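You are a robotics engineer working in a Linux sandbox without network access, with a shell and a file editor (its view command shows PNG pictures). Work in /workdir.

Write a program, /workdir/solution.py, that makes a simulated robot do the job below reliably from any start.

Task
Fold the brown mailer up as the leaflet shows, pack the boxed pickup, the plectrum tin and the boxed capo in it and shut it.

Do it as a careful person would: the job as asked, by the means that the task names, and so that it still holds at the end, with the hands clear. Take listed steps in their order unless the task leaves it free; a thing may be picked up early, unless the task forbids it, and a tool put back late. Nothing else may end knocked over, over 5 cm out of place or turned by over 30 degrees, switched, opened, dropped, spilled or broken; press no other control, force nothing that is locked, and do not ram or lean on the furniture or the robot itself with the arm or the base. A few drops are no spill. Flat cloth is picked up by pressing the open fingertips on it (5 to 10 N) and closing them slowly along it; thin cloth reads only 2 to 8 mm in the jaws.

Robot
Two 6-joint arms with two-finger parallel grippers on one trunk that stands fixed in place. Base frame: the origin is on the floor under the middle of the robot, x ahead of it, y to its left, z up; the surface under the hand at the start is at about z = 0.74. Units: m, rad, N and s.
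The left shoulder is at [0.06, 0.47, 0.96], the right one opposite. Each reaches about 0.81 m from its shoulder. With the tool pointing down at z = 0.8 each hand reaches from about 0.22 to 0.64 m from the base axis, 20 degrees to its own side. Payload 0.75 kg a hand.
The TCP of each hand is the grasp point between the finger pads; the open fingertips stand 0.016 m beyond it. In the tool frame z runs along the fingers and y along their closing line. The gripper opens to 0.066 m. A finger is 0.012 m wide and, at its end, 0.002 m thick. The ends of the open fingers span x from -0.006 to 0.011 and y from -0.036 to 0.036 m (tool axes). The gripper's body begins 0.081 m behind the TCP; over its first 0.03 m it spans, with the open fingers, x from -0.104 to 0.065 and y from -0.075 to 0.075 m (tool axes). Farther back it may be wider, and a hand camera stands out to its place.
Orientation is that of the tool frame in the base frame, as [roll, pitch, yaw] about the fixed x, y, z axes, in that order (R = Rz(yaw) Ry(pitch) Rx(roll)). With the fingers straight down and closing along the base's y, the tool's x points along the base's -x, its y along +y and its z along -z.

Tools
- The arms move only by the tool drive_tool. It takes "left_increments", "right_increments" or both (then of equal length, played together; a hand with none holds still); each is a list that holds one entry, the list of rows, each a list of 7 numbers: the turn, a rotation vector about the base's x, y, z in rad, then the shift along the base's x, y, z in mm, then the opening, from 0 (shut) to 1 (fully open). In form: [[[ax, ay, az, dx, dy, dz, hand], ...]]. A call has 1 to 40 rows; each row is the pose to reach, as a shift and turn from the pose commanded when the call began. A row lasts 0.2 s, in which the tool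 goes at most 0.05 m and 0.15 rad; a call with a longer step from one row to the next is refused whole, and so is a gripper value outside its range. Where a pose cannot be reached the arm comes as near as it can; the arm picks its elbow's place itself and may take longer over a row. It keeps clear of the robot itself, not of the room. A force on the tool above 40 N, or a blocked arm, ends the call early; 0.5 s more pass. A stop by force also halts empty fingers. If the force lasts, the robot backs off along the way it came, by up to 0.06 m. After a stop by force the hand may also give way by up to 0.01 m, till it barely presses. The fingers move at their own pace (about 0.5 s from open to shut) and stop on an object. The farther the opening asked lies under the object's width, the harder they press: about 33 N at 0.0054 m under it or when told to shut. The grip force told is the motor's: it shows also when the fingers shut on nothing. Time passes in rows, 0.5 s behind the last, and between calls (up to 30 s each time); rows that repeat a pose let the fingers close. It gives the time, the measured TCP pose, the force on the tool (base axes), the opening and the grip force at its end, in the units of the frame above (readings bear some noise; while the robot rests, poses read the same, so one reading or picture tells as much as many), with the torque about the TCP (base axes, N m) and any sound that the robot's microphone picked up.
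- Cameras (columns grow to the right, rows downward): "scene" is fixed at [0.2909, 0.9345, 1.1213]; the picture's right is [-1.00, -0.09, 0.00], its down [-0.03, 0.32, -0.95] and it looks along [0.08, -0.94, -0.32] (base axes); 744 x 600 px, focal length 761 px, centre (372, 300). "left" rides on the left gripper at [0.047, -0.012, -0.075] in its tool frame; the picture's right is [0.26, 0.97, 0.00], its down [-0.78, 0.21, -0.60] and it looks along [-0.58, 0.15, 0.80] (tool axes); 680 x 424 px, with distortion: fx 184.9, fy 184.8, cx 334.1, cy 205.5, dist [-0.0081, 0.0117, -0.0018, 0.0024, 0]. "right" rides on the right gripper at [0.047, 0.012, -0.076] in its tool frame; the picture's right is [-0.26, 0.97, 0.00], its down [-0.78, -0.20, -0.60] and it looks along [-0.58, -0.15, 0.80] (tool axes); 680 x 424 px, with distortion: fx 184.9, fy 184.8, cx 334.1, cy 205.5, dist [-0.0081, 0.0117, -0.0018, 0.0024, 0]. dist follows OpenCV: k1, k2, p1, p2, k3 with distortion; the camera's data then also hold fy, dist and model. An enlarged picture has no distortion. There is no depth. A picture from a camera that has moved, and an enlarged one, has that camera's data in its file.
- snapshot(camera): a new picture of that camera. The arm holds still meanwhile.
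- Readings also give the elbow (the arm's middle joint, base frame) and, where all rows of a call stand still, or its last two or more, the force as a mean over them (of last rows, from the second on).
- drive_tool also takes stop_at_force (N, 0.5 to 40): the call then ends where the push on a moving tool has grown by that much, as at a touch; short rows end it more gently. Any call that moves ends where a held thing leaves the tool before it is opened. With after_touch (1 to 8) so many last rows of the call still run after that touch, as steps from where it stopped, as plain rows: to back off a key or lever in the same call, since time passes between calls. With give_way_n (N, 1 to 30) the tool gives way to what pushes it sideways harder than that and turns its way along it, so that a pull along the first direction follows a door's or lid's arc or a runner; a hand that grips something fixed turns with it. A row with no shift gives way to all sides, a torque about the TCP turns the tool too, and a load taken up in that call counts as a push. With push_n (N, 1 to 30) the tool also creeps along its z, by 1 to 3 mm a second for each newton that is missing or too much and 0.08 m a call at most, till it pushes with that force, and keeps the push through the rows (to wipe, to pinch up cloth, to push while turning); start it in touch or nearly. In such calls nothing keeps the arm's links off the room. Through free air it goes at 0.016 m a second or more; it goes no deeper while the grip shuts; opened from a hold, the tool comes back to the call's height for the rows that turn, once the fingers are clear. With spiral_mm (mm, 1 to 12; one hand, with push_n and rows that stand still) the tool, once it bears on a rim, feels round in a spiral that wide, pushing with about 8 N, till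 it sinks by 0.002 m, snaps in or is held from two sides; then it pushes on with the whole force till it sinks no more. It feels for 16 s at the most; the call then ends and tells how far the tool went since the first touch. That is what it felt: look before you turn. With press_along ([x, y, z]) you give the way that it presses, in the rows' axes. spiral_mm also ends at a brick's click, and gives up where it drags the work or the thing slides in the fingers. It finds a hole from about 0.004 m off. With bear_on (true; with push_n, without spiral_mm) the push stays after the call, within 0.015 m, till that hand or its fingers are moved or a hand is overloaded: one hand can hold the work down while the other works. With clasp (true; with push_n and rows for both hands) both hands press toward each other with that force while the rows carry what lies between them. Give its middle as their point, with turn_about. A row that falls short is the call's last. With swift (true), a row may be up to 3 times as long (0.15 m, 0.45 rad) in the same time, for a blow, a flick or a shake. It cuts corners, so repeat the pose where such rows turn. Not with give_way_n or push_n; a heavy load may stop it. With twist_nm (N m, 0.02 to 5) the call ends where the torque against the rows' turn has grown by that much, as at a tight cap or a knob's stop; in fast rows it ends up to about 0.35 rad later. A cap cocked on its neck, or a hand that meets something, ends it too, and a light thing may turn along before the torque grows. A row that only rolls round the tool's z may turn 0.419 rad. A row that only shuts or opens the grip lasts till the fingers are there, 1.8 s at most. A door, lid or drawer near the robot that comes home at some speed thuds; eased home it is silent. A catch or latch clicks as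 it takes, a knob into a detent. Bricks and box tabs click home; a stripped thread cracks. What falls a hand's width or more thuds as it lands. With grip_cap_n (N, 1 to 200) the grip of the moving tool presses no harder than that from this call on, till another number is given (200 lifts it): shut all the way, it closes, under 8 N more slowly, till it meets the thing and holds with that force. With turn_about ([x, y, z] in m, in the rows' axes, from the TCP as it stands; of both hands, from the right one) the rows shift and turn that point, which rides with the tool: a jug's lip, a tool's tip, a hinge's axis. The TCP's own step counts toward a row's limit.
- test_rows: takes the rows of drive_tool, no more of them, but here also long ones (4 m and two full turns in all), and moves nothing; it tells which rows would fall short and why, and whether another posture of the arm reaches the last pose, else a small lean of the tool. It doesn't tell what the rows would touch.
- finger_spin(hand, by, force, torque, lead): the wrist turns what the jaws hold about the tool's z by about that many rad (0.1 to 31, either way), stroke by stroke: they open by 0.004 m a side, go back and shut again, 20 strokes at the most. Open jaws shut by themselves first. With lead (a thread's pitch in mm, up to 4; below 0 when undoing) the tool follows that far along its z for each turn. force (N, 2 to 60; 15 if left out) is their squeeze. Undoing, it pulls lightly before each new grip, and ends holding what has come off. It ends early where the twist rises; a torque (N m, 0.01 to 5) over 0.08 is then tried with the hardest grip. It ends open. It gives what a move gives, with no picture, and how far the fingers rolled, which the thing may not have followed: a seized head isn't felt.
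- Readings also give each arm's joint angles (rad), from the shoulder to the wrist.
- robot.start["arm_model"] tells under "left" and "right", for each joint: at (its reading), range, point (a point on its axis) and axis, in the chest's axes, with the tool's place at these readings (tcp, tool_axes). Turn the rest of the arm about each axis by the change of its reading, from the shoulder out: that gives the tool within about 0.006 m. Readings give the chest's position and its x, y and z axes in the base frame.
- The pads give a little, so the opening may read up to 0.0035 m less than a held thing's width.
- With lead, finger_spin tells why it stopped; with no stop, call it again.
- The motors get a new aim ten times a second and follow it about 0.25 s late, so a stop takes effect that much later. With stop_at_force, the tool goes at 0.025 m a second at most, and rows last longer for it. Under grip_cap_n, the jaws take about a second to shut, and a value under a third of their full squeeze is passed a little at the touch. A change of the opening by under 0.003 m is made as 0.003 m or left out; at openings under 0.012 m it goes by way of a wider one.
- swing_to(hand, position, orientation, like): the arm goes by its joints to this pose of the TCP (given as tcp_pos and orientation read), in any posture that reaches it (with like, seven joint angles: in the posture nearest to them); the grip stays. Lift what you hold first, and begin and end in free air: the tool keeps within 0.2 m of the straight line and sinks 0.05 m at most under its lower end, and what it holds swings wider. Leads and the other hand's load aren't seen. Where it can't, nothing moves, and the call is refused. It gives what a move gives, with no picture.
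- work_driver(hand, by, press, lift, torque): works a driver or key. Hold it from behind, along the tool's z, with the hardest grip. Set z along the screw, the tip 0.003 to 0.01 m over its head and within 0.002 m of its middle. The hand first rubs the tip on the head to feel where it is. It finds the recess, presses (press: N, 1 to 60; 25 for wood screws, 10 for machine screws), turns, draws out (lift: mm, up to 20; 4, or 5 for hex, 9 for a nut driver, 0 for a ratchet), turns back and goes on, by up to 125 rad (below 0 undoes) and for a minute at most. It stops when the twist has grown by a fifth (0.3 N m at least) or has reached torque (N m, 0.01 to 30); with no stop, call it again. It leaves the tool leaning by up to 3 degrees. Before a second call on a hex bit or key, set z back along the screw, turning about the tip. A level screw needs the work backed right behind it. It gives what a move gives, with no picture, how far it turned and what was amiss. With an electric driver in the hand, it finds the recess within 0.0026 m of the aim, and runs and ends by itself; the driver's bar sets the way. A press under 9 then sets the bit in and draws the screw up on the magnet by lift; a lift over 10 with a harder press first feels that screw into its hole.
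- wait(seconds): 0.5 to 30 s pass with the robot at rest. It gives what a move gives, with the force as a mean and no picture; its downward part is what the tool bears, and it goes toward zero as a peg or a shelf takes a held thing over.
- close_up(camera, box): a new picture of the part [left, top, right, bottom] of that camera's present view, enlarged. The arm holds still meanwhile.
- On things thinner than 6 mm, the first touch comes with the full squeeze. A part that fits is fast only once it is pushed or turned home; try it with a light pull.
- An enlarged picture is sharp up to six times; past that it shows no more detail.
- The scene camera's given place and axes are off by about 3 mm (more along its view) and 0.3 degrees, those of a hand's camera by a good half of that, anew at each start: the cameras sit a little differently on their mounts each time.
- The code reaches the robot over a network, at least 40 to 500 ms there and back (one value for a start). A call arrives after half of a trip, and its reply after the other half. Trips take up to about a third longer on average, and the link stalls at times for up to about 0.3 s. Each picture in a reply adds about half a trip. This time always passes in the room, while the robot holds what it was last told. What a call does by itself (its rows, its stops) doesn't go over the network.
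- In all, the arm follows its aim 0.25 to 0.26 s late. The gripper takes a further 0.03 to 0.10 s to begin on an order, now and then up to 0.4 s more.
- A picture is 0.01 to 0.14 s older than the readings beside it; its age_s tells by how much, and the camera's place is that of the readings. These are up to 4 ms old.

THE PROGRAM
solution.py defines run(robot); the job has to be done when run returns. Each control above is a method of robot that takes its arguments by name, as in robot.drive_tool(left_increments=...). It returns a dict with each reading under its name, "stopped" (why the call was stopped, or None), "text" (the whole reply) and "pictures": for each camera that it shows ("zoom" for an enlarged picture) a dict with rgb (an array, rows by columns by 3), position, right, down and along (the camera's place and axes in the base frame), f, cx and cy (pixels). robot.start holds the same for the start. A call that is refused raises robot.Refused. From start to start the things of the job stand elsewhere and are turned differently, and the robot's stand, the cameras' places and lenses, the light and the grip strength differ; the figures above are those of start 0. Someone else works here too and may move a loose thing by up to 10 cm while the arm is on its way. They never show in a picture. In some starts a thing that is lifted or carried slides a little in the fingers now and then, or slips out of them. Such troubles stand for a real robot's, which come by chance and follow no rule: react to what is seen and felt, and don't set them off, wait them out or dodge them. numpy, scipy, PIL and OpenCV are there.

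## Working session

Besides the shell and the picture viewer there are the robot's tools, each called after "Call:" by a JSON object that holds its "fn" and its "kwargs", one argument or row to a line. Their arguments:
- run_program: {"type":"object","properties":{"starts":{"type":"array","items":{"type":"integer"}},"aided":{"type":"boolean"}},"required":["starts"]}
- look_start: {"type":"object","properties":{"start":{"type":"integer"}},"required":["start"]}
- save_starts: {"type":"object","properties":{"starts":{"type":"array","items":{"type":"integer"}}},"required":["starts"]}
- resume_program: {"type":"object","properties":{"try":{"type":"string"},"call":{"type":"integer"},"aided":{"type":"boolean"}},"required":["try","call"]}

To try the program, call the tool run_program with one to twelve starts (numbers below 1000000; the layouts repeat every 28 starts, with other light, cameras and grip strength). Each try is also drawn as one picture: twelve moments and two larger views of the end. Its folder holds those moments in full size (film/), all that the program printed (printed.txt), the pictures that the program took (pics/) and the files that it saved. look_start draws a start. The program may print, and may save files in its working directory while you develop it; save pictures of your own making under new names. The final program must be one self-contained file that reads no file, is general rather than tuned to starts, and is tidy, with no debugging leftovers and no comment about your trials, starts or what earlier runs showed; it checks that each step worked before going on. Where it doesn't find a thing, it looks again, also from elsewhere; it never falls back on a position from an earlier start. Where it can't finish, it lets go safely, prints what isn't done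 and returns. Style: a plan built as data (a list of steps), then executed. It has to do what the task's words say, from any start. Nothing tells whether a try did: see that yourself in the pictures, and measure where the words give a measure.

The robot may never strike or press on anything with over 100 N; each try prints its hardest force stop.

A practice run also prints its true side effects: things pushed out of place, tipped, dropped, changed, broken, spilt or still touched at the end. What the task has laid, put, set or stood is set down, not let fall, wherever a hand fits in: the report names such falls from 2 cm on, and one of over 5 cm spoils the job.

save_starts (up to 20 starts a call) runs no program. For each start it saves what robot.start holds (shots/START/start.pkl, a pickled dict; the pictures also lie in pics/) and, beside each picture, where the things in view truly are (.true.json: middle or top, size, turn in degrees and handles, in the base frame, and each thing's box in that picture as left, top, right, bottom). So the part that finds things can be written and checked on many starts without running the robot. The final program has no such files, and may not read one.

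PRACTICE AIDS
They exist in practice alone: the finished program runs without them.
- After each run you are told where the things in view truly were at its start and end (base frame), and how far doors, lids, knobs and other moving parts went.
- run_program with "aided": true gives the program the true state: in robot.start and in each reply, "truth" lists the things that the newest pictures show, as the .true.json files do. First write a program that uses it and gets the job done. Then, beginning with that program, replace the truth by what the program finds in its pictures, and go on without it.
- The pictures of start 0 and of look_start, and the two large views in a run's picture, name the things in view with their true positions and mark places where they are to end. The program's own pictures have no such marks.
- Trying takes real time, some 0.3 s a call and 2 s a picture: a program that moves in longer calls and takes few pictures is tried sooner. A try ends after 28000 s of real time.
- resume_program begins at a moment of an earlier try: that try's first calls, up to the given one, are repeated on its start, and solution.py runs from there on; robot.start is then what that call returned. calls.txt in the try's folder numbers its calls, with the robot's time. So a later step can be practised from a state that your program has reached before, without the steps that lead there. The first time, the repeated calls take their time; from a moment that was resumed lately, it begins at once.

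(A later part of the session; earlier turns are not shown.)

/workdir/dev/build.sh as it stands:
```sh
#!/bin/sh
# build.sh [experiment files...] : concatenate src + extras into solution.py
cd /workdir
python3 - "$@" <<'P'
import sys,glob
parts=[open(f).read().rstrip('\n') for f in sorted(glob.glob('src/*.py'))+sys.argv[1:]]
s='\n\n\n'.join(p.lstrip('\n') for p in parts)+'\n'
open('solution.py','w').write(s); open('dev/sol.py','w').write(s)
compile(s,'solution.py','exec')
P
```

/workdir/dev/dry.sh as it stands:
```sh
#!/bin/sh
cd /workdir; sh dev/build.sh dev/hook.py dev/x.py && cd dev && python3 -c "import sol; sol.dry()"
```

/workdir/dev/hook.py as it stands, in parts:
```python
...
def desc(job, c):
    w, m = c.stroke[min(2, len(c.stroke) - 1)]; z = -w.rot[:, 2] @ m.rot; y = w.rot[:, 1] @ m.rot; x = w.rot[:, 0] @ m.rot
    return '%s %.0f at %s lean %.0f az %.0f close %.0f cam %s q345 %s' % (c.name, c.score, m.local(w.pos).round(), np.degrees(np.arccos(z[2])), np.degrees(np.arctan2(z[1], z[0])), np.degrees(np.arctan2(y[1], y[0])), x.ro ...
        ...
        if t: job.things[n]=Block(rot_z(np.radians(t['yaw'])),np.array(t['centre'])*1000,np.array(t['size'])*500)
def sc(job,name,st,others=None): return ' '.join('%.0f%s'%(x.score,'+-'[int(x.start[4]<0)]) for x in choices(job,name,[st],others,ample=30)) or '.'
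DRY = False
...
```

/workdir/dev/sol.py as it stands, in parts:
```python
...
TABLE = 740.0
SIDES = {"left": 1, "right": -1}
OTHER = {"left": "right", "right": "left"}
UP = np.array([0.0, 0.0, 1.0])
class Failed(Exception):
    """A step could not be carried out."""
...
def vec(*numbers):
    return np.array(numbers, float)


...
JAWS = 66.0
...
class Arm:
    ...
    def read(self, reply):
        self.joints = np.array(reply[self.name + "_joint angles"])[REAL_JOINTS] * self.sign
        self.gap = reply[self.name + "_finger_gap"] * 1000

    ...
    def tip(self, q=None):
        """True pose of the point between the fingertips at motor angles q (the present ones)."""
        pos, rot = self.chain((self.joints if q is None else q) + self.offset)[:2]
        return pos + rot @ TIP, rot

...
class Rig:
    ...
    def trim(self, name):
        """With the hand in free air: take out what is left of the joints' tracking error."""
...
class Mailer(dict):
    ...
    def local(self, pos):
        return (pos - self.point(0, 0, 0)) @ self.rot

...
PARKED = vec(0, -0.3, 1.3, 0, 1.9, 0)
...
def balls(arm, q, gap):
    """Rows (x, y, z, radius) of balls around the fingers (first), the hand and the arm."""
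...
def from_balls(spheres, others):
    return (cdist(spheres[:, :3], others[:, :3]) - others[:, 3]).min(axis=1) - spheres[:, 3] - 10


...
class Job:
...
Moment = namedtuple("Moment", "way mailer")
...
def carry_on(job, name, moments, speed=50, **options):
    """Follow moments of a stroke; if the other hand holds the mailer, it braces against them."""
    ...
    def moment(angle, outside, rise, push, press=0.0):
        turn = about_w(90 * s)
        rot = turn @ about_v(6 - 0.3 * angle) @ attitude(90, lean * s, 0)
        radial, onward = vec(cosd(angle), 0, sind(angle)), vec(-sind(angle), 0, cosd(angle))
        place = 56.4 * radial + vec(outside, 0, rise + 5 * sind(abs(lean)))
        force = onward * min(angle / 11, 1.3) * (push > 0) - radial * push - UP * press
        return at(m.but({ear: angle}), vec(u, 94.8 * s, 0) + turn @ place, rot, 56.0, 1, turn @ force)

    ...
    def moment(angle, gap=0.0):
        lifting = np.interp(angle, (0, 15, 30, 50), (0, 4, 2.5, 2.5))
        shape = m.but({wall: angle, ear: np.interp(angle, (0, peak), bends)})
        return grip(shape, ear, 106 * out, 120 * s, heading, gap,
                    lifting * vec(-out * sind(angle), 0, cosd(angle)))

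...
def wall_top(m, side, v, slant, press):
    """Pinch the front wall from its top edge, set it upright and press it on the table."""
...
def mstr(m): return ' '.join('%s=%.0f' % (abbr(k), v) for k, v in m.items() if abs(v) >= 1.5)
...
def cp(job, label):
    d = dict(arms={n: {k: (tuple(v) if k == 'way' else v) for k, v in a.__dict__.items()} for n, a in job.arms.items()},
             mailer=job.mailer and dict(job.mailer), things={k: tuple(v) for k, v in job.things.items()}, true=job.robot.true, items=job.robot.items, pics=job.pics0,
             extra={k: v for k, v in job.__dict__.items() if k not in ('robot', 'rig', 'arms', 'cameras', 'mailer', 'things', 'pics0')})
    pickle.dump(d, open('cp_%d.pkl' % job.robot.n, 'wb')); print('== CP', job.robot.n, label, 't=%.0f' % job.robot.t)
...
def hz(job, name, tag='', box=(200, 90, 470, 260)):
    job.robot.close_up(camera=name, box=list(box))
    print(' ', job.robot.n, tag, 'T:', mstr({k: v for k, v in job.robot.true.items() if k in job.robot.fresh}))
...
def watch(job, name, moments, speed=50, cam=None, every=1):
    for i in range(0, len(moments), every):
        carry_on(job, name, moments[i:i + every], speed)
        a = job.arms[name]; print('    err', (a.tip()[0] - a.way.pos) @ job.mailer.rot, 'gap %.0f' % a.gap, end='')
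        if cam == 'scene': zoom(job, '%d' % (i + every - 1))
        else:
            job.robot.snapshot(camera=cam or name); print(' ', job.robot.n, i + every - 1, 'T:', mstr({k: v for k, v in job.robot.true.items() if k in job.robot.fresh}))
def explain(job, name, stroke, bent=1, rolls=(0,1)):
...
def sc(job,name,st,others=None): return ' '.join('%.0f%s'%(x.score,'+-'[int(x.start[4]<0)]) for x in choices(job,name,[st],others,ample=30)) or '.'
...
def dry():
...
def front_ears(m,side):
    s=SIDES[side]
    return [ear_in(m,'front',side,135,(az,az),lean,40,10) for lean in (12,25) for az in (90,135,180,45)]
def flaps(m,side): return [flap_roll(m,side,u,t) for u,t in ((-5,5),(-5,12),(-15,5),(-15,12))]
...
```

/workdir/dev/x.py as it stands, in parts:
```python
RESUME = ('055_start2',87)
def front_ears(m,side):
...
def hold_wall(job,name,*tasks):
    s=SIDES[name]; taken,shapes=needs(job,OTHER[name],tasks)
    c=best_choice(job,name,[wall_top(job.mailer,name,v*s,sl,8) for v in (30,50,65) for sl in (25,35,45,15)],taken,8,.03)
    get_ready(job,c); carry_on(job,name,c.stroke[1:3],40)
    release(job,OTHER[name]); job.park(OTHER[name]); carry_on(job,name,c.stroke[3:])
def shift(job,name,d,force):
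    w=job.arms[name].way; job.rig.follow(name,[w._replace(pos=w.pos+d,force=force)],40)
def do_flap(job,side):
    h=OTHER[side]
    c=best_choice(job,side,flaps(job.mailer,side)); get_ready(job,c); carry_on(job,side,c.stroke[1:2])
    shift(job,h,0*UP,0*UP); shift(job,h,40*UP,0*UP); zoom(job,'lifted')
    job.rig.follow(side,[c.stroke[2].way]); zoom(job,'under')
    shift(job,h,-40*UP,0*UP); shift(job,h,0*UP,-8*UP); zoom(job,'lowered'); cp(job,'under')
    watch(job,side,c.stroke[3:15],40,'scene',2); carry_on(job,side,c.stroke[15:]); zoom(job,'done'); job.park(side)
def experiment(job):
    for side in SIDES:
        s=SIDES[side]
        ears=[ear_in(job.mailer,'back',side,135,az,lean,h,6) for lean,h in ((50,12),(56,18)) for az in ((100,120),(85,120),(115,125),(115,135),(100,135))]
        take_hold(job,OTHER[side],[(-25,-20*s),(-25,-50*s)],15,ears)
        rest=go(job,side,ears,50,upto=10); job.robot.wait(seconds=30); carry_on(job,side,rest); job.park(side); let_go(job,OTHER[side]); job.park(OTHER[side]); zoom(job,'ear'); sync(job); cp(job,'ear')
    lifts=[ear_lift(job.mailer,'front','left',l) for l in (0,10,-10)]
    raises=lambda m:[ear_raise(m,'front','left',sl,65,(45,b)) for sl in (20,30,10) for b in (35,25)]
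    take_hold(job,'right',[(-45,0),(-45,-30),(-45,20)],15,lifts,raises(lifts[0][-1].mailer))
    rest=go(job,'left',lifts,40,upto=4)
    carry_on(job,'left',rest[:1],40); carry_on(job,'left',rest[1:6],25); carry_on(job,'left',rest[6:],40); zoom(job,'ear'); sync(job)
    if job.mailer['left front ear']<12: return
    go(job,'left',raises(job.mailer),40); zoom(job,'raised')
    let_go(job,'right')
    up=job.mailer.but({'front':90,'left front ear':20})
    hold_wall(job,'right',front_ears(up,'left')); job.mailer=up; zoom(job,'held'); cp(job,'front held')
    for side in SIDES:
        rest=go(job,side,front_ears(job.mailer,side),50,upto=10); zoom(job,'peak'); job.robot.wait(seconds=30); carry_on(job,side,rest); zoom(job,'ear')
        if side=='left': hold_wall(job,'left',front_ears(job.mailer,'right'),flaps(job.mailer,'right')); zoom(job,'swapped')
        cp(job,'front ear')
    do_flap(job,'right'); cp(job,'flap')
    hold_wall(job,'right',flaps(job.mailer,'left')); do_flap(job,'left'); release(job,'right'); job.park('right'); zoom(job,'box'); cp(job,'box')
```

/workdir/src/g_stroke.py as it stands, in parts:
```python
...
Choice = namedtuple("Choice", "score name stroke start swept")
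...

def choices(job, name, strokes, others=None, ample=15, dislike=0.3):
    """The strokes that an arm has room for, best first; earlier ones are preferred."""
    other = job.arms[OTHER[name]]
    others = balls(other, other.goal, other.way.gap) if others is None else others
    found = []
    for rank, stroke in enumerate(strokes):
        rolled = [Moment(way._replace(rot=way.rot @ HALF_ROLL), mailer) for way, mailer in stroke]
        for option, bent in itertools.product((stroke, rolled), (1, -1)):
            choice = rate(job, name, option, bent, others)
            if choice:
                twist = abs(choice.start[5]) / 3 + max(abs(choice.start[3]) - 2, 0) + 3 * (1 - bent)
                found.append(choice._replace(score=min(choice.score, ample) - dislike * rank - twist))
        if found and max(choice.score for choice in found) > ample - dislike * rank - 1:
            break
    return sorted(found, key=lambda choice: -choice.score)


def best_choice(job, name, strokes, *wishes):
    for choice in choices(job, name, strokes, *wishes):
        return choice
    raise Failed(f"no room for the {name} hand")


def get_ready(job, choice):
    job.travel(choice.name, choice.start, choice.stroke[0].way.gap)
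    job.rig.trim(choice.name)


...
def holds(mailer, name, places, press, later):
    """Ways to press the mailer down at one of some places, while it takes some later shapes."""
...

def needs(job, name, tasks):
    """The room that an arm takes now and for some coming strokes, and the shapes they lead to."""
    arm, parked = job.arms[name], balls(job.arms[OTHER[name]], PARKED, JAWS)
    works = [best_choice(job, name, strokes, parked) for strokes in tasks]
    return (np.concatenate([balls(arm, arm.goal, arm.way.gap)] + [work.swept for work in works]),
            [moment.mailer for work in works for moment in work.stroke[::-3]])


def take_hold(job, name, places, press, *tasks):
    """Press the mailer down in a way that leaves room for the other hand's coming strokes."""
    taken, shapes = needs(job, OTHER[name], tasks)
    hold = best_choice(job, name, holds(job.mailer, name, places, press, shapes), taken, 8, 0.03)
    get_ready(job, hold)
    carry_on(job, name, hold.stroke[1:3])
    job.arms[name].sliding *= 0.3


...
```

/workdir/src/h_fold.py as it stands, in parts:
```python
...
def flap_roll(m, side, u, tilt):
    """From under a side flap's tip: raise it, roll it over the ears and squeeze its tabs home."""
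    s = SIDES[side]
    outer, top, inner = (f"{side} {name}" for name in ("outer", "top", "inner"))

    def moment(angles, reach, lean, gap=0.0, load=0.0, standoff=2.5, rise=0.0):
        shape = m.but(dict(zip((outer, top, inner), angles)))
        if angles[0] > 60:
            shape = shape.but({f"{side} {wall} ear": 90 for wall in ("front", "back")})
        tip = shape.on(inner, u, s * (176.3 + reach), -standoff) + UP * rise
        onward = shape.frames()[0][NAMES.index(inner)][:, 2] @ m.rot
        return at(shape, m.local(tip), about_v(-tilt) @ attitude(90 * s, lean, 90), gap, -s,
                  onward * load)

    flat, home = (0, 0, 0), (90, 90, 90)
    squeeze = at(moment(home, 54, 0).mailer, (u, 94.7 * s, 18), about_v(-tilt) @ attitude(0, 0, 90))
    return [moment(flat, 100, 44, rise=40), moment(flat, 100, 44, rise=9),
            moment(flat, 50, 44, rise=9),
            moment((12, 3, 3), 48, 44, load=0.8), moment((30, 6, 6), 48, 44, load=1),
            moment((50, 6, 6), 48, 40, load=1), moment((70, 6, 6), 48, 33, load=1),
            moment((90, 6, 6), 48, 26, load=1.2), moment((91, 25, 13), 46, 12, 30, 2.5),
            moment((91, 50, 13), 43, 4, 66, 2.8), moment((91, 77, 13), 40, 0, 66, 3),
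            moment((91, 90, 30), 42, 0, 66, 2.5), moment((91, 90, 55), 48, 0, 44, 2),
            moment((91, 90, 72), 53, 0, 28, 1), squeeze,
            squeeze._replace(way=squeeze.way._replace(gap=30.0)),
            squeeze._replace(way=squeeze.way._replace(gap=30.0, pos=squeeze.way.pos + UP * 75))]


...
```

```bash
cd /workdir; python3 - <<'P'
s=open('src/g_stroke.py').read()
i=s.index("def needs("); j=s.index("    get_ready(job, hold)")
s=s[:i]+'''def best_hold(job, name, options, tasks):
    """The way of holding the mailer that leaves the other hand most room for its coming strokes."""
    parked = balls(job.arms[name], PARKED, JAWS)
    works = [choices(job, OTHER[name], strokes, parked, enough=99) for strokes in tasks]
    best = Choice(-99, *[None] * 4)
    for rank, option in enumerate(options if all(works) else []):
        for hold in choices(job, name, [option]):
            standing = hold.swept[-len(parked):]
            score = min(max(min(work.score, from_balls(standing, work.swept).min()) for work in task)
                        for task in works)
            score = min(score, hold.score + 3) - 0.03 * rank if score > 0 else -99
            best = max(best, hold._replace(score=score), key=lambda choice: choice.score)
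        if best.score > 9:
            break
    if best.stroke is None:
        raise Failed(f"no room for the {name} hand to hold the mailer")
    return best


def take_hold(job, name, places, press, *tasks):
    """Press the mailer down while the other hand works on it."""
    shapes = [moment.mailer for strokes in tasks for moment in strokes[0][::-3]]
    hold = best_hold(job, name, holds(job.mailer, name, places, press, shapes), tasks)
'''+s[j:]
s=s.replace("def choices(job, name, strokes, others=None, ample=15, dislike=0.3):","def choices(job, name, strokes, others=None, ample=15, dislike=0.3, enough=14):")
s=s.replace("> ample - dislike * rank - 1:","> enough - dislike * rank:")
open('src/g_stroke.py','w').write(s)
s=open('dev/x.py').read()
s=s.replace("""    s=SIDES[name]; taken,shapes=needs(job,OTHER[name],tasks)
    c=best_choice(job,name,[wall_top(job.mailer,name,v*s,sl,8) for v in (30,50,65) for sl in (25,35,45,15)],taken,8,.03)
""","""    s=SIDES[name]
    c=best_hold(job,name,[wall_top(job.mailer,name,v*s,sl,8) for v in (30,50,65) for sl in (25,35,45,15)],tasks)
""")
open('dev/x.py','w').write(s)
s=open('dev/hook.py').read()
s+='''_hold = best_hold
def best_hold(job, *a):
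    c = _hold(job, *a); print(' H', desc(job, c)); return c
'''
s=s.replace("ample=30)","ample=30,enough=99)")
open('dev/hook.py','w').write(s)
P
sh dev/dry.sh | grep -v via | cut -c1-170
```

```text
 H right 14 at [-25. -20.   5.] lean 30 az -117 close 153 cam [-0.4 -0.8 -0.5] q345 [ 0.   0.5 -0. ]
  left 14 at [ 63. 140.  13.] lean 50 az 116 close 26 cam [-0.3  0.6 -0.8] q345 [-1.7  0.7  2.5]
== ear t=52 back=82 lid=2 LBE=81 RBE=-12 x=397 y=104 yaw=-2
 H left 3 at [-25.  20.   5.] lean 30 az 109 close 19 cam [-0.3  0.8 -0.5] q345 [-1.   0.3  1.4]
  right 3 at [  86. -134.   16.] lean 56 az -115 close 155 cam [-0.2 -0.5 -0.8] q345 [-1.  -0.5  0.6]
== ear t=106 back=82 lid=2 LBE=81 RBE=81 x=397 y=104 yaw=-2
 H right 11 at [-45. -30.   5.] lean 30 az -141 close -51 cam [0.7 0.5 0.5] q345 [-0.5  0.6 -2.3]
  left 11 at [-82. 128.   3.] lean 6 az 90 close 90 cam [-1.  0.  0.] q345 [-0.2  0.6 -0.5]
  left 13 at [-106.  109.   19.] lean 48 az 117 close 91 cam [-0.9 -0.2 -0.2] q345 [-2.4  0.7  1.8]
 H right 12 at [-78. -30.  36.] lean 35 az -132 close -180 cam [ 0.2 -0.9 -0.4] q345 [-0.6  0.5  0.1]
== front held t=204 front=90 back=82 lid=2 LFE=20 LBE=81 RBE=81 x=397 y=104 yaw=-2
  left 12 at [-64. 141.  41.] lean 25 az 90 close -180 cam [ 0.  -0.9  0.4] q345 [-0.8  0.7 -1.2]
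1380, in experiment
    if side=='left': hold_wall(job,'left',front_ears(job.mailer,'right'),flaps(job.mailer,'right')); zoom(job,'swapped')
                     ~~~~~~~~~^^^^^^^^^^^^^^^^^^^^^^^^^^^^^^^^^^^^^^^^^^^^^^^^^^^^^^^^^^^^^^^^^^^^^
  File "/workdir/dev/sol.py", line 1350, in hold_wall
    c=best_hold(job,name,[wall_top(job.mailer,name,v*s,sl,8) for v in (30,50,65) for sl in (25,35,45,15)],tasks)
  File "/workdir/dev/sol.py", line 1340, in best_hold
    c = _hold(job, *a); print(' H', desc(job, c)); return c
  File "/workdir/dev/sol.py", line 980, in best_hold
    raise Failed(f"no room for the {name} hand to hold the mailer")
sol.Failed: no room for the left hand to hold the mailer

cpu 4 s, robot 222 s
```

```bash
cd /workdir/dev; cat > t6.py <<'P'
import sol
from sol import *
import io,contextlib
with contextlib.redirect_stdout(io.StringIO()): job=sol.dry()
m=job.mailer; print(mstr(m))
parked=balls(job.arms['left'],PARKED,JAWS); pr=balls(job.arms['right'],PARKED,JAWS)
for v in (30,50,65): print(v,[ (sc(job,'left',wall_top(m,'left',v,sl,8),pr), sc(job,'left',wall_top(m,'left',v,sl,8))) for sl in (15,25,35,45)])
print([sc(job,'right',st,parked) for st in front_ears(m,'right')])
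print([sc(job,'right',st,parked) for st in flaps(m,'right')])
explain(job,'right',flaps(m,'right')[0],1,(0,))
P
python3 t6.py
```

```text
front=90 back=82 lid=2 LFE=81 LBE=81 RBE=81 x=397 y=104 yaw=-2
30 [('29+ 28+ 19- 18-', '.'), ('22+ 21+ 17- 17-', '.'), ('23+ 18- 18+ 12-', '4+ -2-'), ('19+ 17+ 13- 12-', '19+ 13-')]
50 [('28+ 27+ 20- 19-', '.'), ('22+ 21+ 17- 17-', '3+ -3-'), ('24+ 24+ 20- 20-', '20+ 13-'), ('27+ 25+ 21- 19-', '25+ 19-')]
65 [('27+ 26+ 22- 21-', '.'), ('22+ 22+ 17- 17-', '15+ 9-'), ('25+ 25+ 21- 21-', '25+ 21-'), ('30+ 29+ 24- 23-', '30+ 23- 13+ 8-')]
['15+ 14+', '24+ 12+', '22+ 6+ -1- -2-', '14+ 1-', '15+ 14+ 8- 8-', '10+ 6+ -0- -1-', '28+ 21-', '2+ -5-']
['.', '.', '.', '.']
 roll
   [  -5. -276.   39.] [0.44, 0.49, 2.15, 1.57, 0.62, -0.94] around 24 #18 card 49 #18 other 402
   [  -5. -276.    8.] [0.44, 0.58, 2.14, 1.68, 0.62, -1.08] around -7 #18 card 18 #18 other 405
   [  -5. -226.    8.] [0.56, 0.62, 2.03, 1.7, 0.56, -0.97] around -7 #18 card 18 #18 other 355
   [  -5. -221.   30.] [0.58, 0.56, 2.03, 1.61, 0.55, -0.85] around 16 #18 card 40 #18 other 347
   [  -5. -203.   71.] [0.61, 0.47, 1.99, 1.43, 0.54, -0.6] around 56 #18 card 54 #22 other 328
   [  -5. -173.  103.] [0.7, 0.43, 1.86, 1.05, 0.51, -0.14] around 85 #38 card 55 #22 other 291
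   [  -5. -133.  122.] [0.8, 0.48, 1.64, 0.58, 0.6, 0.41] around 85 #38 card 46 #24 other 241
   [ -5. -90. 127.] [0.89, 0.6, 1.35, 0.29, 0.79, 0.76] around 85 #38 card 32 #24 other 185
   [ -5. -82. 113.] [0.95, 0.78, 1.02, 0.05, 1.12, 0.98] around 85 #38 card -5 #24 other 144
   [ -5. -87.  96.] [0.97, 0.89, 0.86, -0.03, 1.29, 1.03] around 85 #38 card -17 #24 other 130
   [ -5. -83.  76.] [0.99, 1.0, 0.7, -0.07, 1.39, 1.05] around 85 #38 card -25 #24 other 118
   [ -5. -86.  53.] [0.99, 1.01, 0.76, -0.07, 1.33, 1.06] around 85 #38 card -28 #24 other 122
   [ -5. -83.  34.] [0.99, 1.05, 0.75, -0.07, 1.3, 1.06] around 85 #38 card -30 #24 other 124
   [ -5. -86.  22.] [0.99, 1.05, 0.78, -0.07, 1.26, 1.06] around 85 #38 card -31 #24 other 130
   [ -5. -95.  18.] [0.98, 1.02, 0.86, -0.07, 1.21, 1.06] around 85 #38 card -32 #24 other 139
   [ -5. -95.  18.] [0.98, 1.02, 0.86, -0.07, 1.21, 1.06] around 85 #38 card -32 #24 other 139
   [ -5. -95.  93.] [0.98, 0.92, 0.79, -0.07, 1.38, 1.04] around 85 #38 card -18 #24 other 130
```

```bash
cd /workdir; python3 - <<'P'
s=open('src/h_fold.py').read()
s=s.replace('''moment(flat, 100, 44, rise=40), moment(flat, 100, 44, rise=9),
            moment(flat, 50, 44, rise=9),
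            moment((12, 3, 3), 48, 44, load=0.8), ''','''moment(flat, 100, 44, rise=45), moment(flat, 100, 44, rise=19),
            moment(flat, 50, 44, rise=19),
            moment((16, 3, 3), 48, 44, load=0.8), ''')
open('src/h_fold.py','w').write(s)
s=open('dev/x.py').read()
s=s.replace("shift(job,h,40*UP","shift(job,h,52*UP").replace("shift(job,h,-40*UP","shift(job,h,-52*UP")
open('dev/x.py','w').write(s)
P
sh dev/dry.sh | grep -v via | cut -c1-170 | tail -n +11
```

```text
== front held t=204 front=90 back=82 lid=2 LFE=20 LBE=81 RBE=81 x=397 y=104 yaw=-2
  left 12 at [-64. 141.  41.] lean 25 az 90 close -180 cam [ 0.  -0.9  0.4] q345 [-0.8  0.7 -1.2]
 H left 1 at [-61.  30.  40.] lean 35 az 90 close 180 cam [-0.  -0.8  0.6] q345 [-1.1  0.6 -1.3]
== front ear t=249 front=90 back=82 lid=2 LFE=81 LBE=81 RBE=81 x=397 y=104 yaw=-2
  right 14 at [ -79. -138.   41.] lean 12 az -90 close 0 cam [-0.   1.   0.2] q345 [0.2 0.7 2.5]
== front ear t=268 front=90 back=82 lid=2 LFE=81 LBE=81 RFE=81 RBE=81 x=397 y=104 yaw=-2
  right 1 at [ -15. -226.   18.] lean 45 az -102 close 101 cam [-1.   0.  -0.2] q345 [ 1.8  0.6 -1.2]
== under t=301 front=90 back=82 lid=2 LFE=81 LBE=81 RFE=81 RBE=81 x=397 y=104 yaw=-2
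== flap t=326 front=90 back=82 lid=2 LFE=81 LBE=81 RFE=90 RBE=90 RO=90 RT=90 RI=90 x=397 y=104 yaw=-2
 H right 0 at [-61. -30.  40.] lean 25 az -90 close -0 cam [-0.   0.9  0.4] q345 [0.3 0.8 2.4]
  left 0 at [-15. 226.  18.] lean 45 az 102 close 79 cam [-1.   0.  -0.2] q345 [-1.2  0.9  1.3]
== under t=385 front=90 back=82 lid=2 LFE=81 LBE=81 RFE=90 RBE=90 RO=90 RT=90 RI=90 x=397 y=104 yaw=-2
== box t=421 front=90 back=82 lid=2 LFE=90 LBE=90 LO=90 LT=90 LI=90 RFE=90 RBE=90 RO=90 RT=90 RI=90 x=397 y=104 yaw=-2
cpu 4 s, robot 421 s
```

Call:
{"fn": "resume_program", "kwargs": {
  "try": "055_start2",
  "call": 87,
  "aided": true
}}

```text
start 2: the program ran to its end; ended at 680 s after 131 calls; force stops 0; side effects: wj order board was pushed out of place; picture: runs/056_start2/film.png
truly, at the start (base frame, m): brown mailer middle [0.307, 0.152, 0.741], turned -79.0 degrees; boxed pickup middle [0.437, -0.263, 0.758], turned -101.0 degrees; brown mailer inside top [0.311, 0.153, 0.743], turned -79.0 degrees; plectrum tin middle [0.358, -0.243, 0.756], turned -110.0 degrees; boxed capo middle [0.282, -0.224, 0.756], turned -99.0 degrees; brown mailer back wall middle [0.402, 0.17, 0.741], turned to -0.0 degrees (shut 90.0, open 0.0); brown mailer right outer wall middle [0.331, 0.021, 0.741], turned to 0.0 degrees (shut 90.0, open 0.0); brown mailer right back ear middle [0.423, 0.049, 0.741], turned to 0.0 degrees (shut 90.0, open 0.0); brown mailer right wall top middle [0.338, -0.018, 0.741], turned to 0.0 degrees (shut 90.0, open 0.0); brown mailer front wall middle [0.212, 0.135, 0.741], turned to 0.0 degrees (shut 90.0, open 0.0); brown mailer right front ear middle [0.235, 0.014, 0.741], turned to -0.0 degrees (shut 90.0, open 0.0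); brown mailer right inner wall middle [0.345, -0.055, 0.741], turned to 0.0 degrees (shut 90.0, open 0.0); brown mailer lid middle [0.496, 0.188, 0.741], turned to -0.0 degrees (shut 90.0, open 0.0); brown mailer right lid wing middle [0.517, 0.076, 0.741], turned to 0.0 degrees (shut 90.0, open 0.0); brown mailer left outer wall middle [0.282, 0.284, 0.741], turned to 0.0 degrees (shut 90.0, open 0.0); brown mailer left back ear middle [0.378, 0.29, 0.741], turned to 0.0 degrees (shut 90.0, open 0.0)
truly, at the end (base frame, m): brown mailer middle [0.422, 0.1, 0.741], turned -88.0 degrees; boxed pickup middle [0.606, -0.309, 0.754], turned -102.0 degrees; brown mailer inside top [0.426, 0.1, 0.743], turned -88.0 degrees; plectrum tin middle [0.456, -0.271, 0.756], turned -110.0 degrees; boxed capo middle [0.382, -0.253, 0.756], turned -99.0 degrees
truly, parts that move: brown mailer back wall turns from 90 (shut) to 0 (open) degrees: -0 at the start, -0 to 146.7 on the way, 63.2 at the end; brown mailer right outer wall turns from 90 (shut) to 0 (open) degrees: 0 at the start, 0 to 90.3 on the way, 38.7 at the end; brown mailer right back ear turns from 90 (shut) to 0 (open) degrees: 0 at the start, -25.3 to 127.8 on the way, 74.9 at the end; brown mailer right wall top turns from 90 (shut) to 0 (open) degrees: 0 at the start, -0.3 to 62.8 on the way, 29.7 at the end; brown mailer front wall turns from 90 (shut) to 0 (open) degrees: 0 at the start, 0 to 88.9 on the way, 51.3 at the end; brown mailer right front ear turns from 90 (shut) to 0 (open) degrees: -0 at the start, -0 to 145 on the way, 84 at the end; brown mailer right inner wall turns from 90 (shut) to 0 (open) degrees: 0 at the start, -0.2 to 110.1 on the way, 59.2 at the end; brown mailer lid turns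 from 90 (shut) to 0 (open) degrees: -0 at the start, -0.1 to 15.2 on the way, 0.9 at the end
back=75 front=65 RFE=87 LBE=-4 LFE=88
  165 under T: x=402 y=107 z=26 tilt=24 back=75 RBE=76 front=65 RFE=87 LFE=88
  168 lowered T: x=405 y=105 back=75 RO=7 RBE=76 RT=6 front=89 RFE=87 RI=6 LBE=-4 LFE=88
== CP 168 under t=591
    err [ 2.7 -2.7  0. ] gap 0  170 1 T: x=405 y=105 back=75 RO=26 RBE=76 RT=12 front=89 RFE=87 RI=11 LBE=-4 LFE=88
    err [-0.   0.1  1.8] gap 0  172 3 T: x=405 y=105 back=74 RO=66 RBE=81 RT=8 front=88 RFE=87 RI=8 LBE=-4 LFE=88
    err [-1.4  3.2  2.2] gap 30  174 5 T: x=405 y=105 back=74 RO=90 RBE=92 RT=22 front=88 RFE=90 RI=14 lid=2 LFE=88
    err [-2.4  1.4  0.5] gap 66  176 7 T: x=405 y=105 back=75 RO=87 RBE=92 RT=63 front=88 RFE=89 RI=31 lid=2 LFE=88
    err [0.3 4.7 9.6] gap 44  178 9 T: x=405 y=104 back=75 RO=89 RBE=89 RT=40 front=89 RFE=90 RI=96 lid=2 LFE=88
    err [-0.5 15.2 25.8] gap 31  180 11 T: x=405 y=104 yaw=-2 back=76 RO=89 RBE=89 RT=34 front=88 RFE=90 RI=110 LFE=88
  182 done T: x=401 y=99 yaw=-2 back=76 RO=58 RBE=80 RT=34 front=88 RFE=87 RI=67 LFE=88
== CP 183 flap t=614
 H right 14 at [-62. -30.  40.] lean 35 az -90 close -0 cam [-0.   0.8  0.6] q345 [0.7 0.6 2. ]
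  left 14 at [-15. 226.  18.] lean 45 az 102 close 79 cam [-1.   0.  -0.2] q345 [-1.2  0.9  1.3]
  195 lifted T: x=396 y=98 yaw=-2 z=27 tilt=25 back=76 RO=39 RBE=75 RT=32 front=65 RFE=87 RI=62 LFE=88
  197 under T: x=400 y=96 yaw=-2 z=27 tilt=25 RO=39 RBE=75 RT=32 front=65 RFE=87 RI=62 LBE=-4 LFE=88
  200 lowered T: x=404 y=97 back=75 RO=39 RBE=75 RT=32 front=88 RFE=87 RI=62 LO=6 LBE=-6 LT=9 LFE=88 LI=9
== CP 200 under t=650
    err [-0.7  1.2  1.1] gap 0  202 1 T: x=403 y=97 back=75 RO=39 RBE=75 RT=32 front=89 RFE=87 RI=62 LO=25 LBE=-13 LT=15 LFE=88 LI=12
    err [-2.4  1.3 -1.9] gap 0  204 3 T: x=403 y=97 back=70 RO=39 RBE=75 RT=32 front=88 RFE=87 RI=62 LO=64 LT=14 LFE=88 LI=9
    err [-3.2 -1.2 -0.8] gap 30  206 5 T: x=403 y=97 back=60 RO=39 RBE=75 RT=32 front=88 RFE=87 RI=62 LO=90 LBE=-8 LT=26 LFE=90 LI=14
    err [-4.   3.2 -3.2] gap 66  208 7 T: x=403 y=97 back=60 RO=39 RBE=75 RT=32 front=88 RFE=87 RI=62 LO=88 LBE=-8 LT=85 LFE=89 LI=12
    err [-1.7  5.1 -0.4] gap 45  210 9 T: x=403 y=97 back=60 RO=39 RBE=75 RT=32 front=89 RFE=87 RI=62 LO=89 LBE=-7 LT=98 LFE=90 LI=53
    err [-1.6 -7.8 10.6] gap 20  212 11 T: x=403 y=97 back=59 RO=39 RBE=75 RT=32 front=88 RFE=87 RI=62 LO=89 LBE=-7 LT=92 LFE=90 LI=73
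  214 done T: x=402 y=99 RO=39 RBE=75 RT=32 front=89 RFE=86 RI=62 LO=61 LBE=-6 LT=58 LFE=88 LI=40
  218 box T: x=422 y=100 yaw=2
== CP 218 box t=680
```

```bash
cd /workdir; cat dev/mont.py; grep -n "^ *[0-9]* .*T:" runs/056_start2/printed.txt | head -22 | cut -c1-170; ls runs/056_start2/pics/*.png | tail -26 | tr '\n' ' ' | sed 's/runs.056_start2.pics.//g'
```

```text
import cv2,sys,numpy as np,glob
# mont.py out cols width gain files...
out,cols,w,gain=sys.argv[1],int(sys.argv[2]),int(sys.argv[3]),float(sys.argv[4])
ims=[]
for f in sys.argv[5:]:
    im=cv2.imread(f); im=(255*(im/255.)**(1/gain)).astype(np.uint8)
    im=cv2.resize(im,(w,int(im.shape[0]*w/im.shape[1])),interpolation=cv2.INTER_AREA)
    cv2.putText(im,f.split('/')[-1][:-4],(4,16),0,.55,(0,255,255),2); ims.append(im)
H=max(i.shape[0] for i in ims); ims=[np.pad(i,((0,H-i.shape[0]),(0,0),(0,0))) for i in ims]
while len(ims)%cols: ims.append(ims[0]*0)
cv2.imwrite(out,np.vstack([np.hstack(ims[i:i+cols]) for i in range(0,len(ims),cols)]))
3:  99 ear T: x=402 y=102 yaw=-2
7:  115 ear T: x=403 y=102
11:  124 ear T: x=403 y=101 back=77 RBE=76 LBE=-4 LFE=20
13:  128 raised T: x=411 y=94 yaw=-6 z=2 back=77 RBE=76 front=40 LBE=-4 LFE=36
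15:  136 held T: x=417 y=106 yaw=2 back=76 RBE=76 front=84 lid=2 LFE=20
18:  140 peak T: x=417 y=106 yaw=2 back=76 RBE=76 front=85 LBE=-4 LFE=146
19:  143 ear T: x=417 y=106 yaw=2 back=76 RBE=76 front=85 LBE=-4 LFE=88
21:  150 swapped T: x=410 y=103 back=76 RBE=76 front=88 lid=2 LBE=-4 LFE=88
24:  154 peak T: x=410 y=102 back=76 RBE=76 front=88 RFE=143 LBE=-4 LFE=88
25:  157 ear T: x=410 y=103 back=76 RBE=76 front=87 RFE=87 LBE=-4 LFE=88
28:  163 lifted T: x=397 y=102 z=26 tilt=24 back=75 front=65 RFE=87 LBE=-4 LFE=88
29:  165 under T: x=402 y=107 z=26 tilt=24 back=75 RBE=76 front=65 RFE=87 LFE=88
30:  168 lowered T: x=405 y=105 back=75 RO=7 RBE=76 RT=6 front=89 RFE=87 RI=6 LBE=-4 LFE=88
32:    err [ 2.7 -2.7  0. ] gap 0  170 1 T: x=405 y=105 back=75 RO=26 RBE=76 RT=12 front=89 RFE=87 RI=11 LBE=-4 LFE=88
33:    err [-0.   0.1  1.8] gap 0  172 3 T: x=405 y=105 back=74 RO=66 RBE=81 RT=8 front=88 RFE=87 RI=8 LBE=-4 LFE=88
34:    err [-1.4  3.2  2.2] gap 30  174 5 T: x=405 y=105 back=74 RO=90 RBE=92 RT=22 front=88 RFE=90 RI=14 lid=2 LFE=88
35:    err [-2.4  1.4  0.5] gap 66  176 7 T: x=405 y=105 back=75 RO=87 RBE=92 RT=63 front=88 RFE=89 RI=31 lid=2 LFE=88
36:    err [0.3 4.7 9.6] gap 44  178 9 T: x=405 y=104 back=75 RO=89 RBE=89 RT=40 front=89 RFE=90 RI=96 lid=2 LFE=88
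37:    err [-0.5 15.2 25.8] gap 31  180 11 T: x=405 y=104 yaw=-2 back=76 RO=89 RBE=89 RT=34 front=88 RFE=90 RI=110 LFE=88
38:  182 done T: x=401 y=99 yaw=-2 back=76 RO=58 RBE=80 RT=34 front=88 RFE=87 RI=67 LFE=88
42:  195 lifted T: x=396 y=98 yaw=-2 z=27 tilt=25 back=76 RO=39 RBE=75 RT=32 front=65 RFE=87 RI=62 LFE=88
43:  197 under T: x=400 y=96 yaw=-2 z=27 tilt=25 RO=39 RBE=75 RT=32 front=65 RFE=87 RI=62 LBE=-4 LFE=88
179_zoom.png 183_zoom.png 190_zoom.png 195_zoom.png 199_zoom.png 205_zoom.png 207_zoom.png 210_zoom.png 212_zoom.png 214_zoom.png 216_zoom.png 219_zoom.png 221_zoom.png 223_zoom.png 225_zoom.png 239_zoom.png 241_zoom.png 244_zoom.png 246_zoom.png 248_zoom.png 250_zoom.png 252_zoom.png 254_zoom.png 256_zoom.png 259_zoom.png 263_zoom.png 
```

```bash
cd /workdir/runs/056_start2/pics; python3 ../../../dev/mont.py /tmp/a.png 3 500 1.8 219_zoom.png 221_zoom.png 223_zoom.png 252_zoom.png 254_zoom.png 256_zoom.png
```

```text
(no output)
```

View /tmp/a.png

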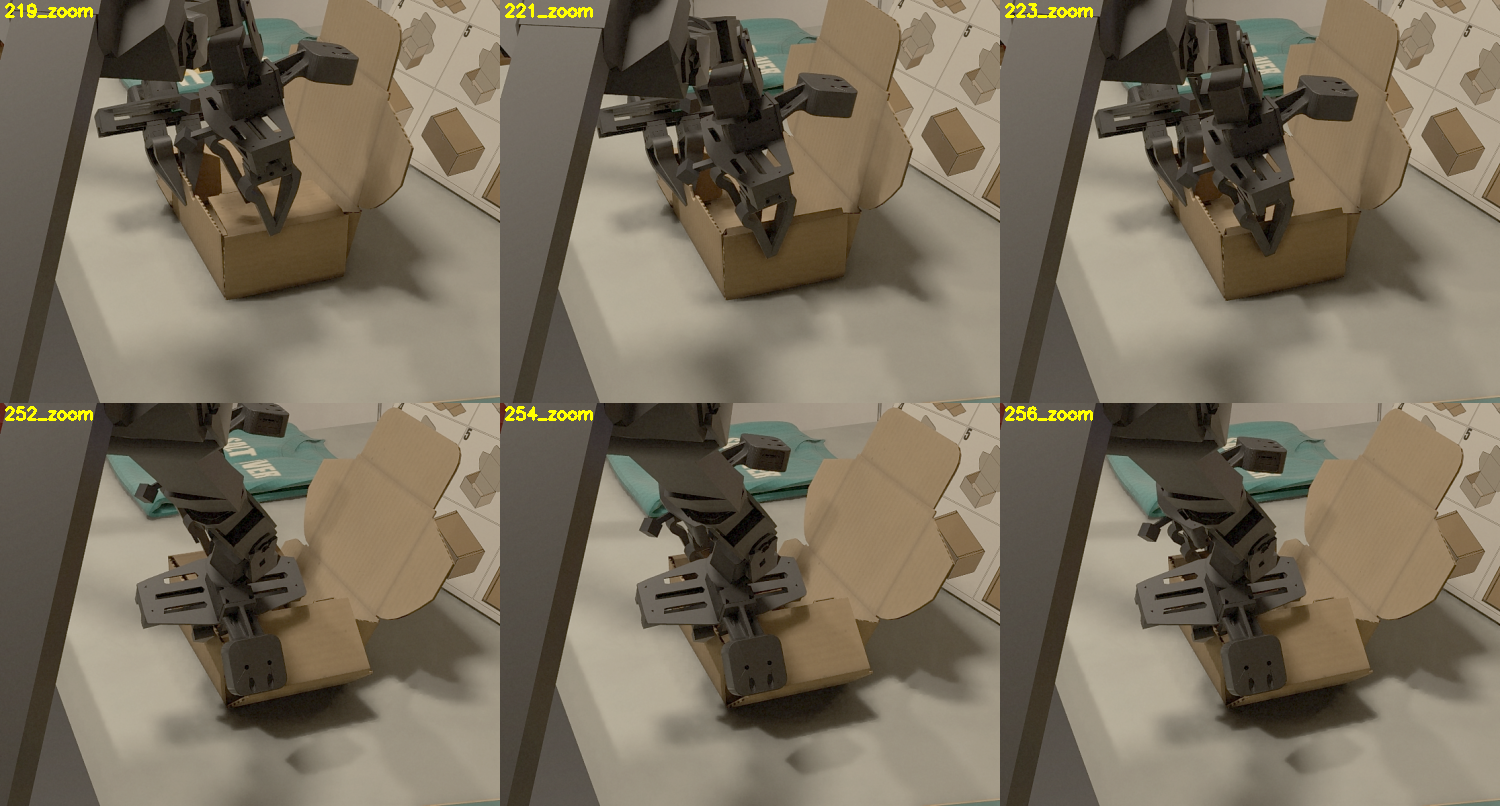

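```bash
cd /workdir
cp dev/x.py dev/x_box.py
python3 - <<'P'
s=open('src/h_fold.py').read()
s=s.replace('''moment((91, 50, 13), 43, 4, 66, 2.8), moment((91, 77, 13), 40, 0, 66, 3),
            moment((91, 90, 30), 42, 0, 66, 2.5), moment((91, 90, 55), 48, 0, 44, 2),
            moment((91, 90, 72), 53, 0, 28, 1), squeeze,''','''moment((91, 50, 13), 44, 4, 66, 2.8), moment((91, 77, 13), 43, 0, 66, 3),
            moment((91, 90, 30), 42, 0, 66, 2.5), moment((91, 90, 52), 41, 0, 44, 2),
            moment((91, 90, 68), 39, 0, 30, 1), squeeze,''')
s=s.replace("(u, 94.7 * s, 18)","(u, 94.7 * s, 38)").replace("UP * 75","UP * 55")
open('src/h_fold.py','w').write(s)
s=open('dev/x_box.py').read()
s=s[:s.index('def experiment')].replace("('055_start2',87)","('056_start2',200)")
s+='''def experiment(job):
    side='left'; a=job.arms[side]
    c=min(choices(job,side,flaps(job.mailer,side),enough=99),key=lambda c:np.linalg.norm(c.stroke[2].way.pos-a.way.pos)+np.abs(c.stroke[2].way.rot-a.way.rot).sum()*50)
    carry_on(job,side,c.stroke[3:12],40); cp(job,'down')
    watch(job,side,c.stroke[12:15],25,'left',1); hz(job,'left')
    for dz in (4,4,-8,-5):
        w=a.way; watch(job,side,[Moment(w._replace(pos=w.pos+dz*UP),job.mailer)],25,'left')
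    hz(job,'left'); watch(job,side,c.stroke[15:],40,'left'); hz(job,'left')
'''
open('dev/x.py','w').write(s)
P
sh dev/dry.sh | grep -v via | cut -c1-170
```

```text
== down t=9 front=90 back=77 lid=2 LFE=90 LBE=90 LO=91 LT=90 LI=30 RFE=90 RBE=90 RO=90 RT=90 RI=90 x=398 y=103
cpu 0 s, robot 24 s
```

Call:
{"fn": "resume_program", "kwargs": {
  "try": "056_start2",
  "call": 200,
  "aided": true
}}

```text
start 2: the program ran to its end; ended at 673 s after 22 calls; force stops 0; side effects: wj order board was pushed out of place; wj box front is still touched; picture: runs/057_start2/film.png
truly, at the start (base frame, m): brown mailer middle [0.307, 0.152, 0.741], turned -79.0 degrees; boxed pickup middle [0.437, -0.263, 0.758], turned -101.0 degrees; brown mailer inside top [0.311, 0.153, 0.743], turned -79.0 degrees; plectrum tin middle [0.358, -0.243, 0.756], turned -110.0 degrees; boxed capo middle [0.282, -0.224, 0.756], turned -99.0 degrees; brown mailer back wall middle [0.402, 0.17, 0.741], turned to -0.0 degrees (shut 90.0, open 0.0); brown mailer right outer wall middle [0.331, 0.021, 0.741], turned to 0.0 degrees (shut 90.0, open 0.0); brown mailer right back ear middle [0.423, 0.049, 0.741], turned to 0.0 degrees (shut 90.0, open 0.0); brown mailer right wall top middle [0.338, -0.018, 0.741], turned to 0.0 degrees (shut 90.0, open 0.0); brown mailer front wall middle [0.212, 0.135, 0.741], turned to 0.0 degrees (shut 90.0, open 0.0); brown mailer right front ear middle [0.235, 0.014, 0.741], turned to -0.0 degrees (shut 90.0, open 0.0); brown mailer right inner wall middle [0.345, -0.055, 0.741], turned to 0.0 degrees (shut 90.0, open 0.0); brown mailer lid middle [0.496, 0.188, 0.741], turned to -0.0 degrees (shut 90.0, open 0.0); brown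 mailer right lid wing middle [0.517, 0.076, 0.741], turned to 0.0 degrees (shut 90.0, open 0.0); brown mailer left outer wall middle [0.282, 0.284, 0.741], turned to 0.0 degrees (shut 90.0, open 0.0); brown mailer left back ear middle [0.378, 0.29, 0.741], turned to 0.0 degrees (shut 90.0, open 0.0)
truly, at the end (base frame, m): brown mailer middle [0.404, 0.1, 0.741], turned -91.0 degrees; boxed pickup middle [0.606, -0.309, 0.754], turned -102.0 degrees; brown mailer inside top [0.408, 0.1, 0.743], turned -91.0 degrees; plectrum tin middle [0.456, -0.271, 0.756], turned -110.0 degrees; boxed capo middle [0.382, -0.253, 0.756], turned -99.0 degrees; brown mailer left wall top middle [0.406, 0.195, 0.814], turned to 69.5 degrees (shut 90.0, open 0.0); brown mailer front wall middle [0.341, 0.102, 0.777], turned to 88.0 degrees (shut 90.0, open 0.0); brown mailer right front ear middle [0.367, 0.004, 0.777], turned to 86.5 degrees (shut 90.0, open 0.0); brown mailer left inner wall middle [0.405, 0.191, 0.78], turned to 109.1 degrees (shut 90.0, open 0.0); brown mailer left outer wall middle [0.406, 0.199, 0.777], turned to 89.9 degrees (shut 90.0, open 0.0); brown mailer left front ear middle [0.371, 0.196, 0.777], turned to 89.6 degrees (shut 90.0, open 0.0); brown mailer right outer wall middle [0.401, -0.026, 0.764], turned to 38.9 degrees (shut 90.0, open 0.0); brown mailer right inner wall middle [0.401, -0.032, 0.819], turned to 60.0 degrees (shut 90.0, open 0.0); brown mailer right wall top middle [0.401, -0.054, 0.789], turned to 31.9 degrees (shut 90.0, open 0.0); brown mailer left back ear middle [0.488, 0.221, 0.769], turned to -7.4 degrees (shut 90.0, open 0.0); brown mailer right back ear middle [0.458, -0.003, 0.785], turned to 75.2 degrees (shut 90.0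, open 0.0)
truly, parts that move: brown mailer back wall turns from 90 (shut) to 0 (open) degrees: -0 at the start, -0 to 81.7 on the way, 74.9 at the end; brown mailer right outer wall turns from 90 (shut) to 0 (open) degrees: 0 at the start, 0 to 90.3 on the way, 38.9 at the end; brown mailer right back ear turns from 90 (shut) to 0 (open) degrees: 0 at the start, -11.8 to 127.8 on the way, 75.2 at the end; brown mailer right wall top turns from 90 (shut) to 0 (open) degrees: 0 at the start, -0.1 to 63.6 on the way, 31.9 at the end; brown mailer front wall turns from 90 (shut) to 0 (open) degrees: 0 at the start, 0 to 89 on the way, 88 at the end; brown mailer right front ear turns from 90 (shut) to 0 (open) degrees: -0 at the start, -0 to 145 on the way, 86.5 at the end; brown mailer right inner wall turns from 90 (shut) to 0 (open) degrees: 0 at the start, 0 to 110.3 on the way, 60 at the end; brown mailer lid turns from 90 (shut) to 0 (open) degrees: -0 at the start, -0 to 2.1 on the way, 1.4 at the end
== CP 201 down t=659
    err [-2.3  4.4 -0.5] gap 45  203 0 T: x=404 y=99 RO=39 RBE=75 RT=32 front=89 RFE=87 RI=60 LO=89 LBE=-8 LT=98 LFE=90 LI=47
    err [-2.2  0.6  1.3] gap 30  205 1 T: x=404 y=99 RO=39 RBE=75 RT=32 front=89 RFE=87 RI=60 LO=89 LBE=-8 LT=99 LFE=90 LI=58
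    err [-3.3 -5.   0.6] gap 18  207 2 T: x=404 y=100 RO=39 RBE=75 RT=32 front=89 RFE=87 RI=60 LO=89 LBE=-8 LT=93 LFE=90 LI=71
  208  T: x=404 y=100 RO=39 RBE=75 RT=32 front=89 RFE=87 RI=60 LO=89 LBE=-8 LT=92 LFE=90 LI=72
    err [-4.1 -2.5 -2.5] gap 15  210 0 T: x=403 y=100 RO=39 RBE=75 RT=32 front=88 RFE=87 RI=60 LO=89 LBE=-8 LT=79 LFE=90 LI=91
    err [-4.5  1.  -5. ] gap 8  212 0 T: x=403 y=101 RO=39 RBE=75 RT=32 front=88 RFE=86 RI=60 LO=90 LBE=-8 LT=72 LFE=90 LI=108
    err [-4.2  0.6  2. ] gap 8  214 0 T: x=403 y=101 RO=39 RBE=75 RT=32 front=88 RFE=86 RI=60 LO=90 LBE=-8 LT=72 LFE=90 LI=108
    err [-2.1 -0.4  7.3] gap 8  216 0 T: x=404 y=100 RO=39 RBE=75 RT=32 front=88 RFE=86 RI=60 LO=90 LBE=-8 LT=73 LFE=90 LI=107
  217  T: x=404 y=100 RO=39 RBE=75 RT=32 front=88 RFE=86 RI=60 LO=90 LBE=-8 LT=73 LFE=90 LI=107
    err [-2.   2.9 -1.5] gap 30  219 0 T: x=404 y=100 RO=39 RBE=75 RT=32 front=88 RFE=86 RI=60 LO=90 LBE=-7 LT=70 LFE=90 LI=109
    err [-1.1  3.3 -2.8] gap 30  221 1 T: x=404 y=100 RO=39 RBE=75 RT=32 front=88 RFE=86 RI=60 LO=90 LBE=-7 LT=70 LFE=90 LI=109
  222  T: x=404 y=100 RO=39 RBE=75 RT=32 front=88 RFE=86 RI=60 LO=90 LBE=-7 LT=70 LFE=90 LI=109
```

```bash
cd /workdir/runs/057_start2/pics; ls *.png | tr '\n' ' '; python3 ../../../dev/mont.py /tmp/a.png 2 680 2.0 $(ls *_left.png | tail -1) $(ls *zoom.png | tail -1)
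```

```text
245_zoom.png 248_left.png 250_left.png 252_left.png 253_zoom.png 255_left.png 257_left.png 260_left.png 262_left.png 263_zoom.png 265_left.png 267_left.png 268_zoom.png 
```

View /tmp/a.png

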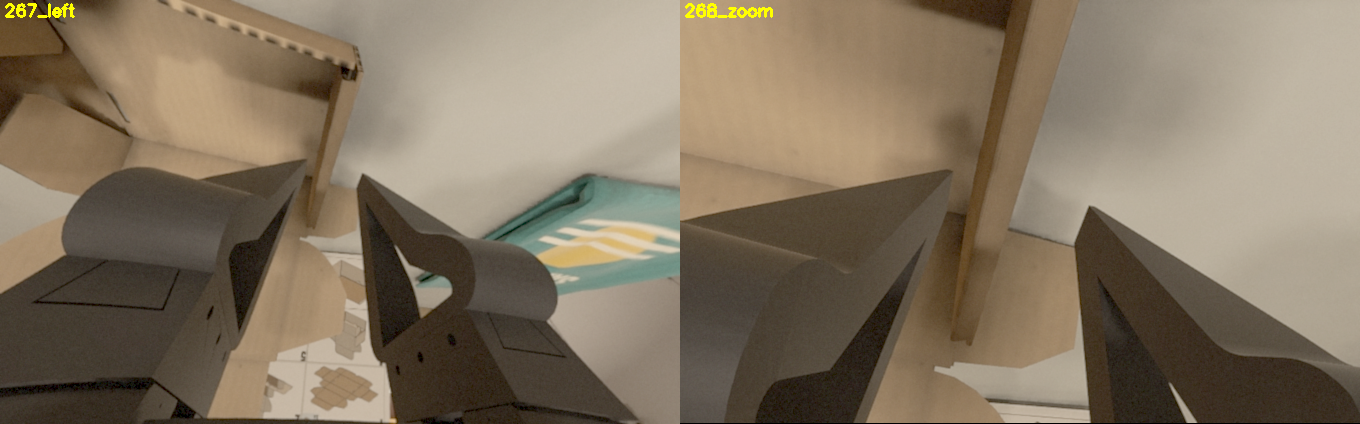

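```bash
cd /workdir; python3 - <<'P'
s=open('dev/x.py').read()
s=s[:s.index('def experiment')].replace("('056_start2',200)","('057_start2',201)")
s+='''def experiment(job):
    side='left'; a=job.arms[side]
    c=min(choices(job,side,flaps(job.mailer,side),enough=99),key=lambda c:np.linalg.norm(c.stroke[11].way.pos-a.way.pos)+np.abs(c.stroke[11].way.rot-a.way.rot).sum()*50)
    carry_on(job,side,c.stroke[12:14],25)
    w=c.stroke[14].way; M=lambda w:[Moment(w,c.stroke[14].mailer)]
    watch(job,side,M(w._replace(pos=w.pos+3*UP,force=4*UP)),25,'left')
    watch(job,side,M(w._replace(pos=w.pos+4*UP,force=6*UP)),25,'left'); print(job.rig.reply.keys())
    p=a.tip()[0]; print(job.mailer.local(p)); cp(job,'squeezed')
    w=w._replace(pos=p,gap=30.); watch(job,side,M(w),25,'left')
    w=w._replace(pos=vec(p[0],p[1],TABLE+90)); carry_on(job,side,M(w)+M(w._replace(gap=0.))); job.rig.trim(side)
    for f in (0,5,10,15,20):
        watch(job,side,M(w._replace(gap=0.,pos=vec(p[0],p[1],TABLE+74),force=-f*UP)),25,'left')
    print(job.rig.reply['text'][:600])
    watch(job,side,M(w._replace(gap=0.)),25,'left')
'''
open('dev/x.py','w').write(s)
P
sh dev/build.sh dev/hook.py dev/x.py
```

```text
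(no output)
```

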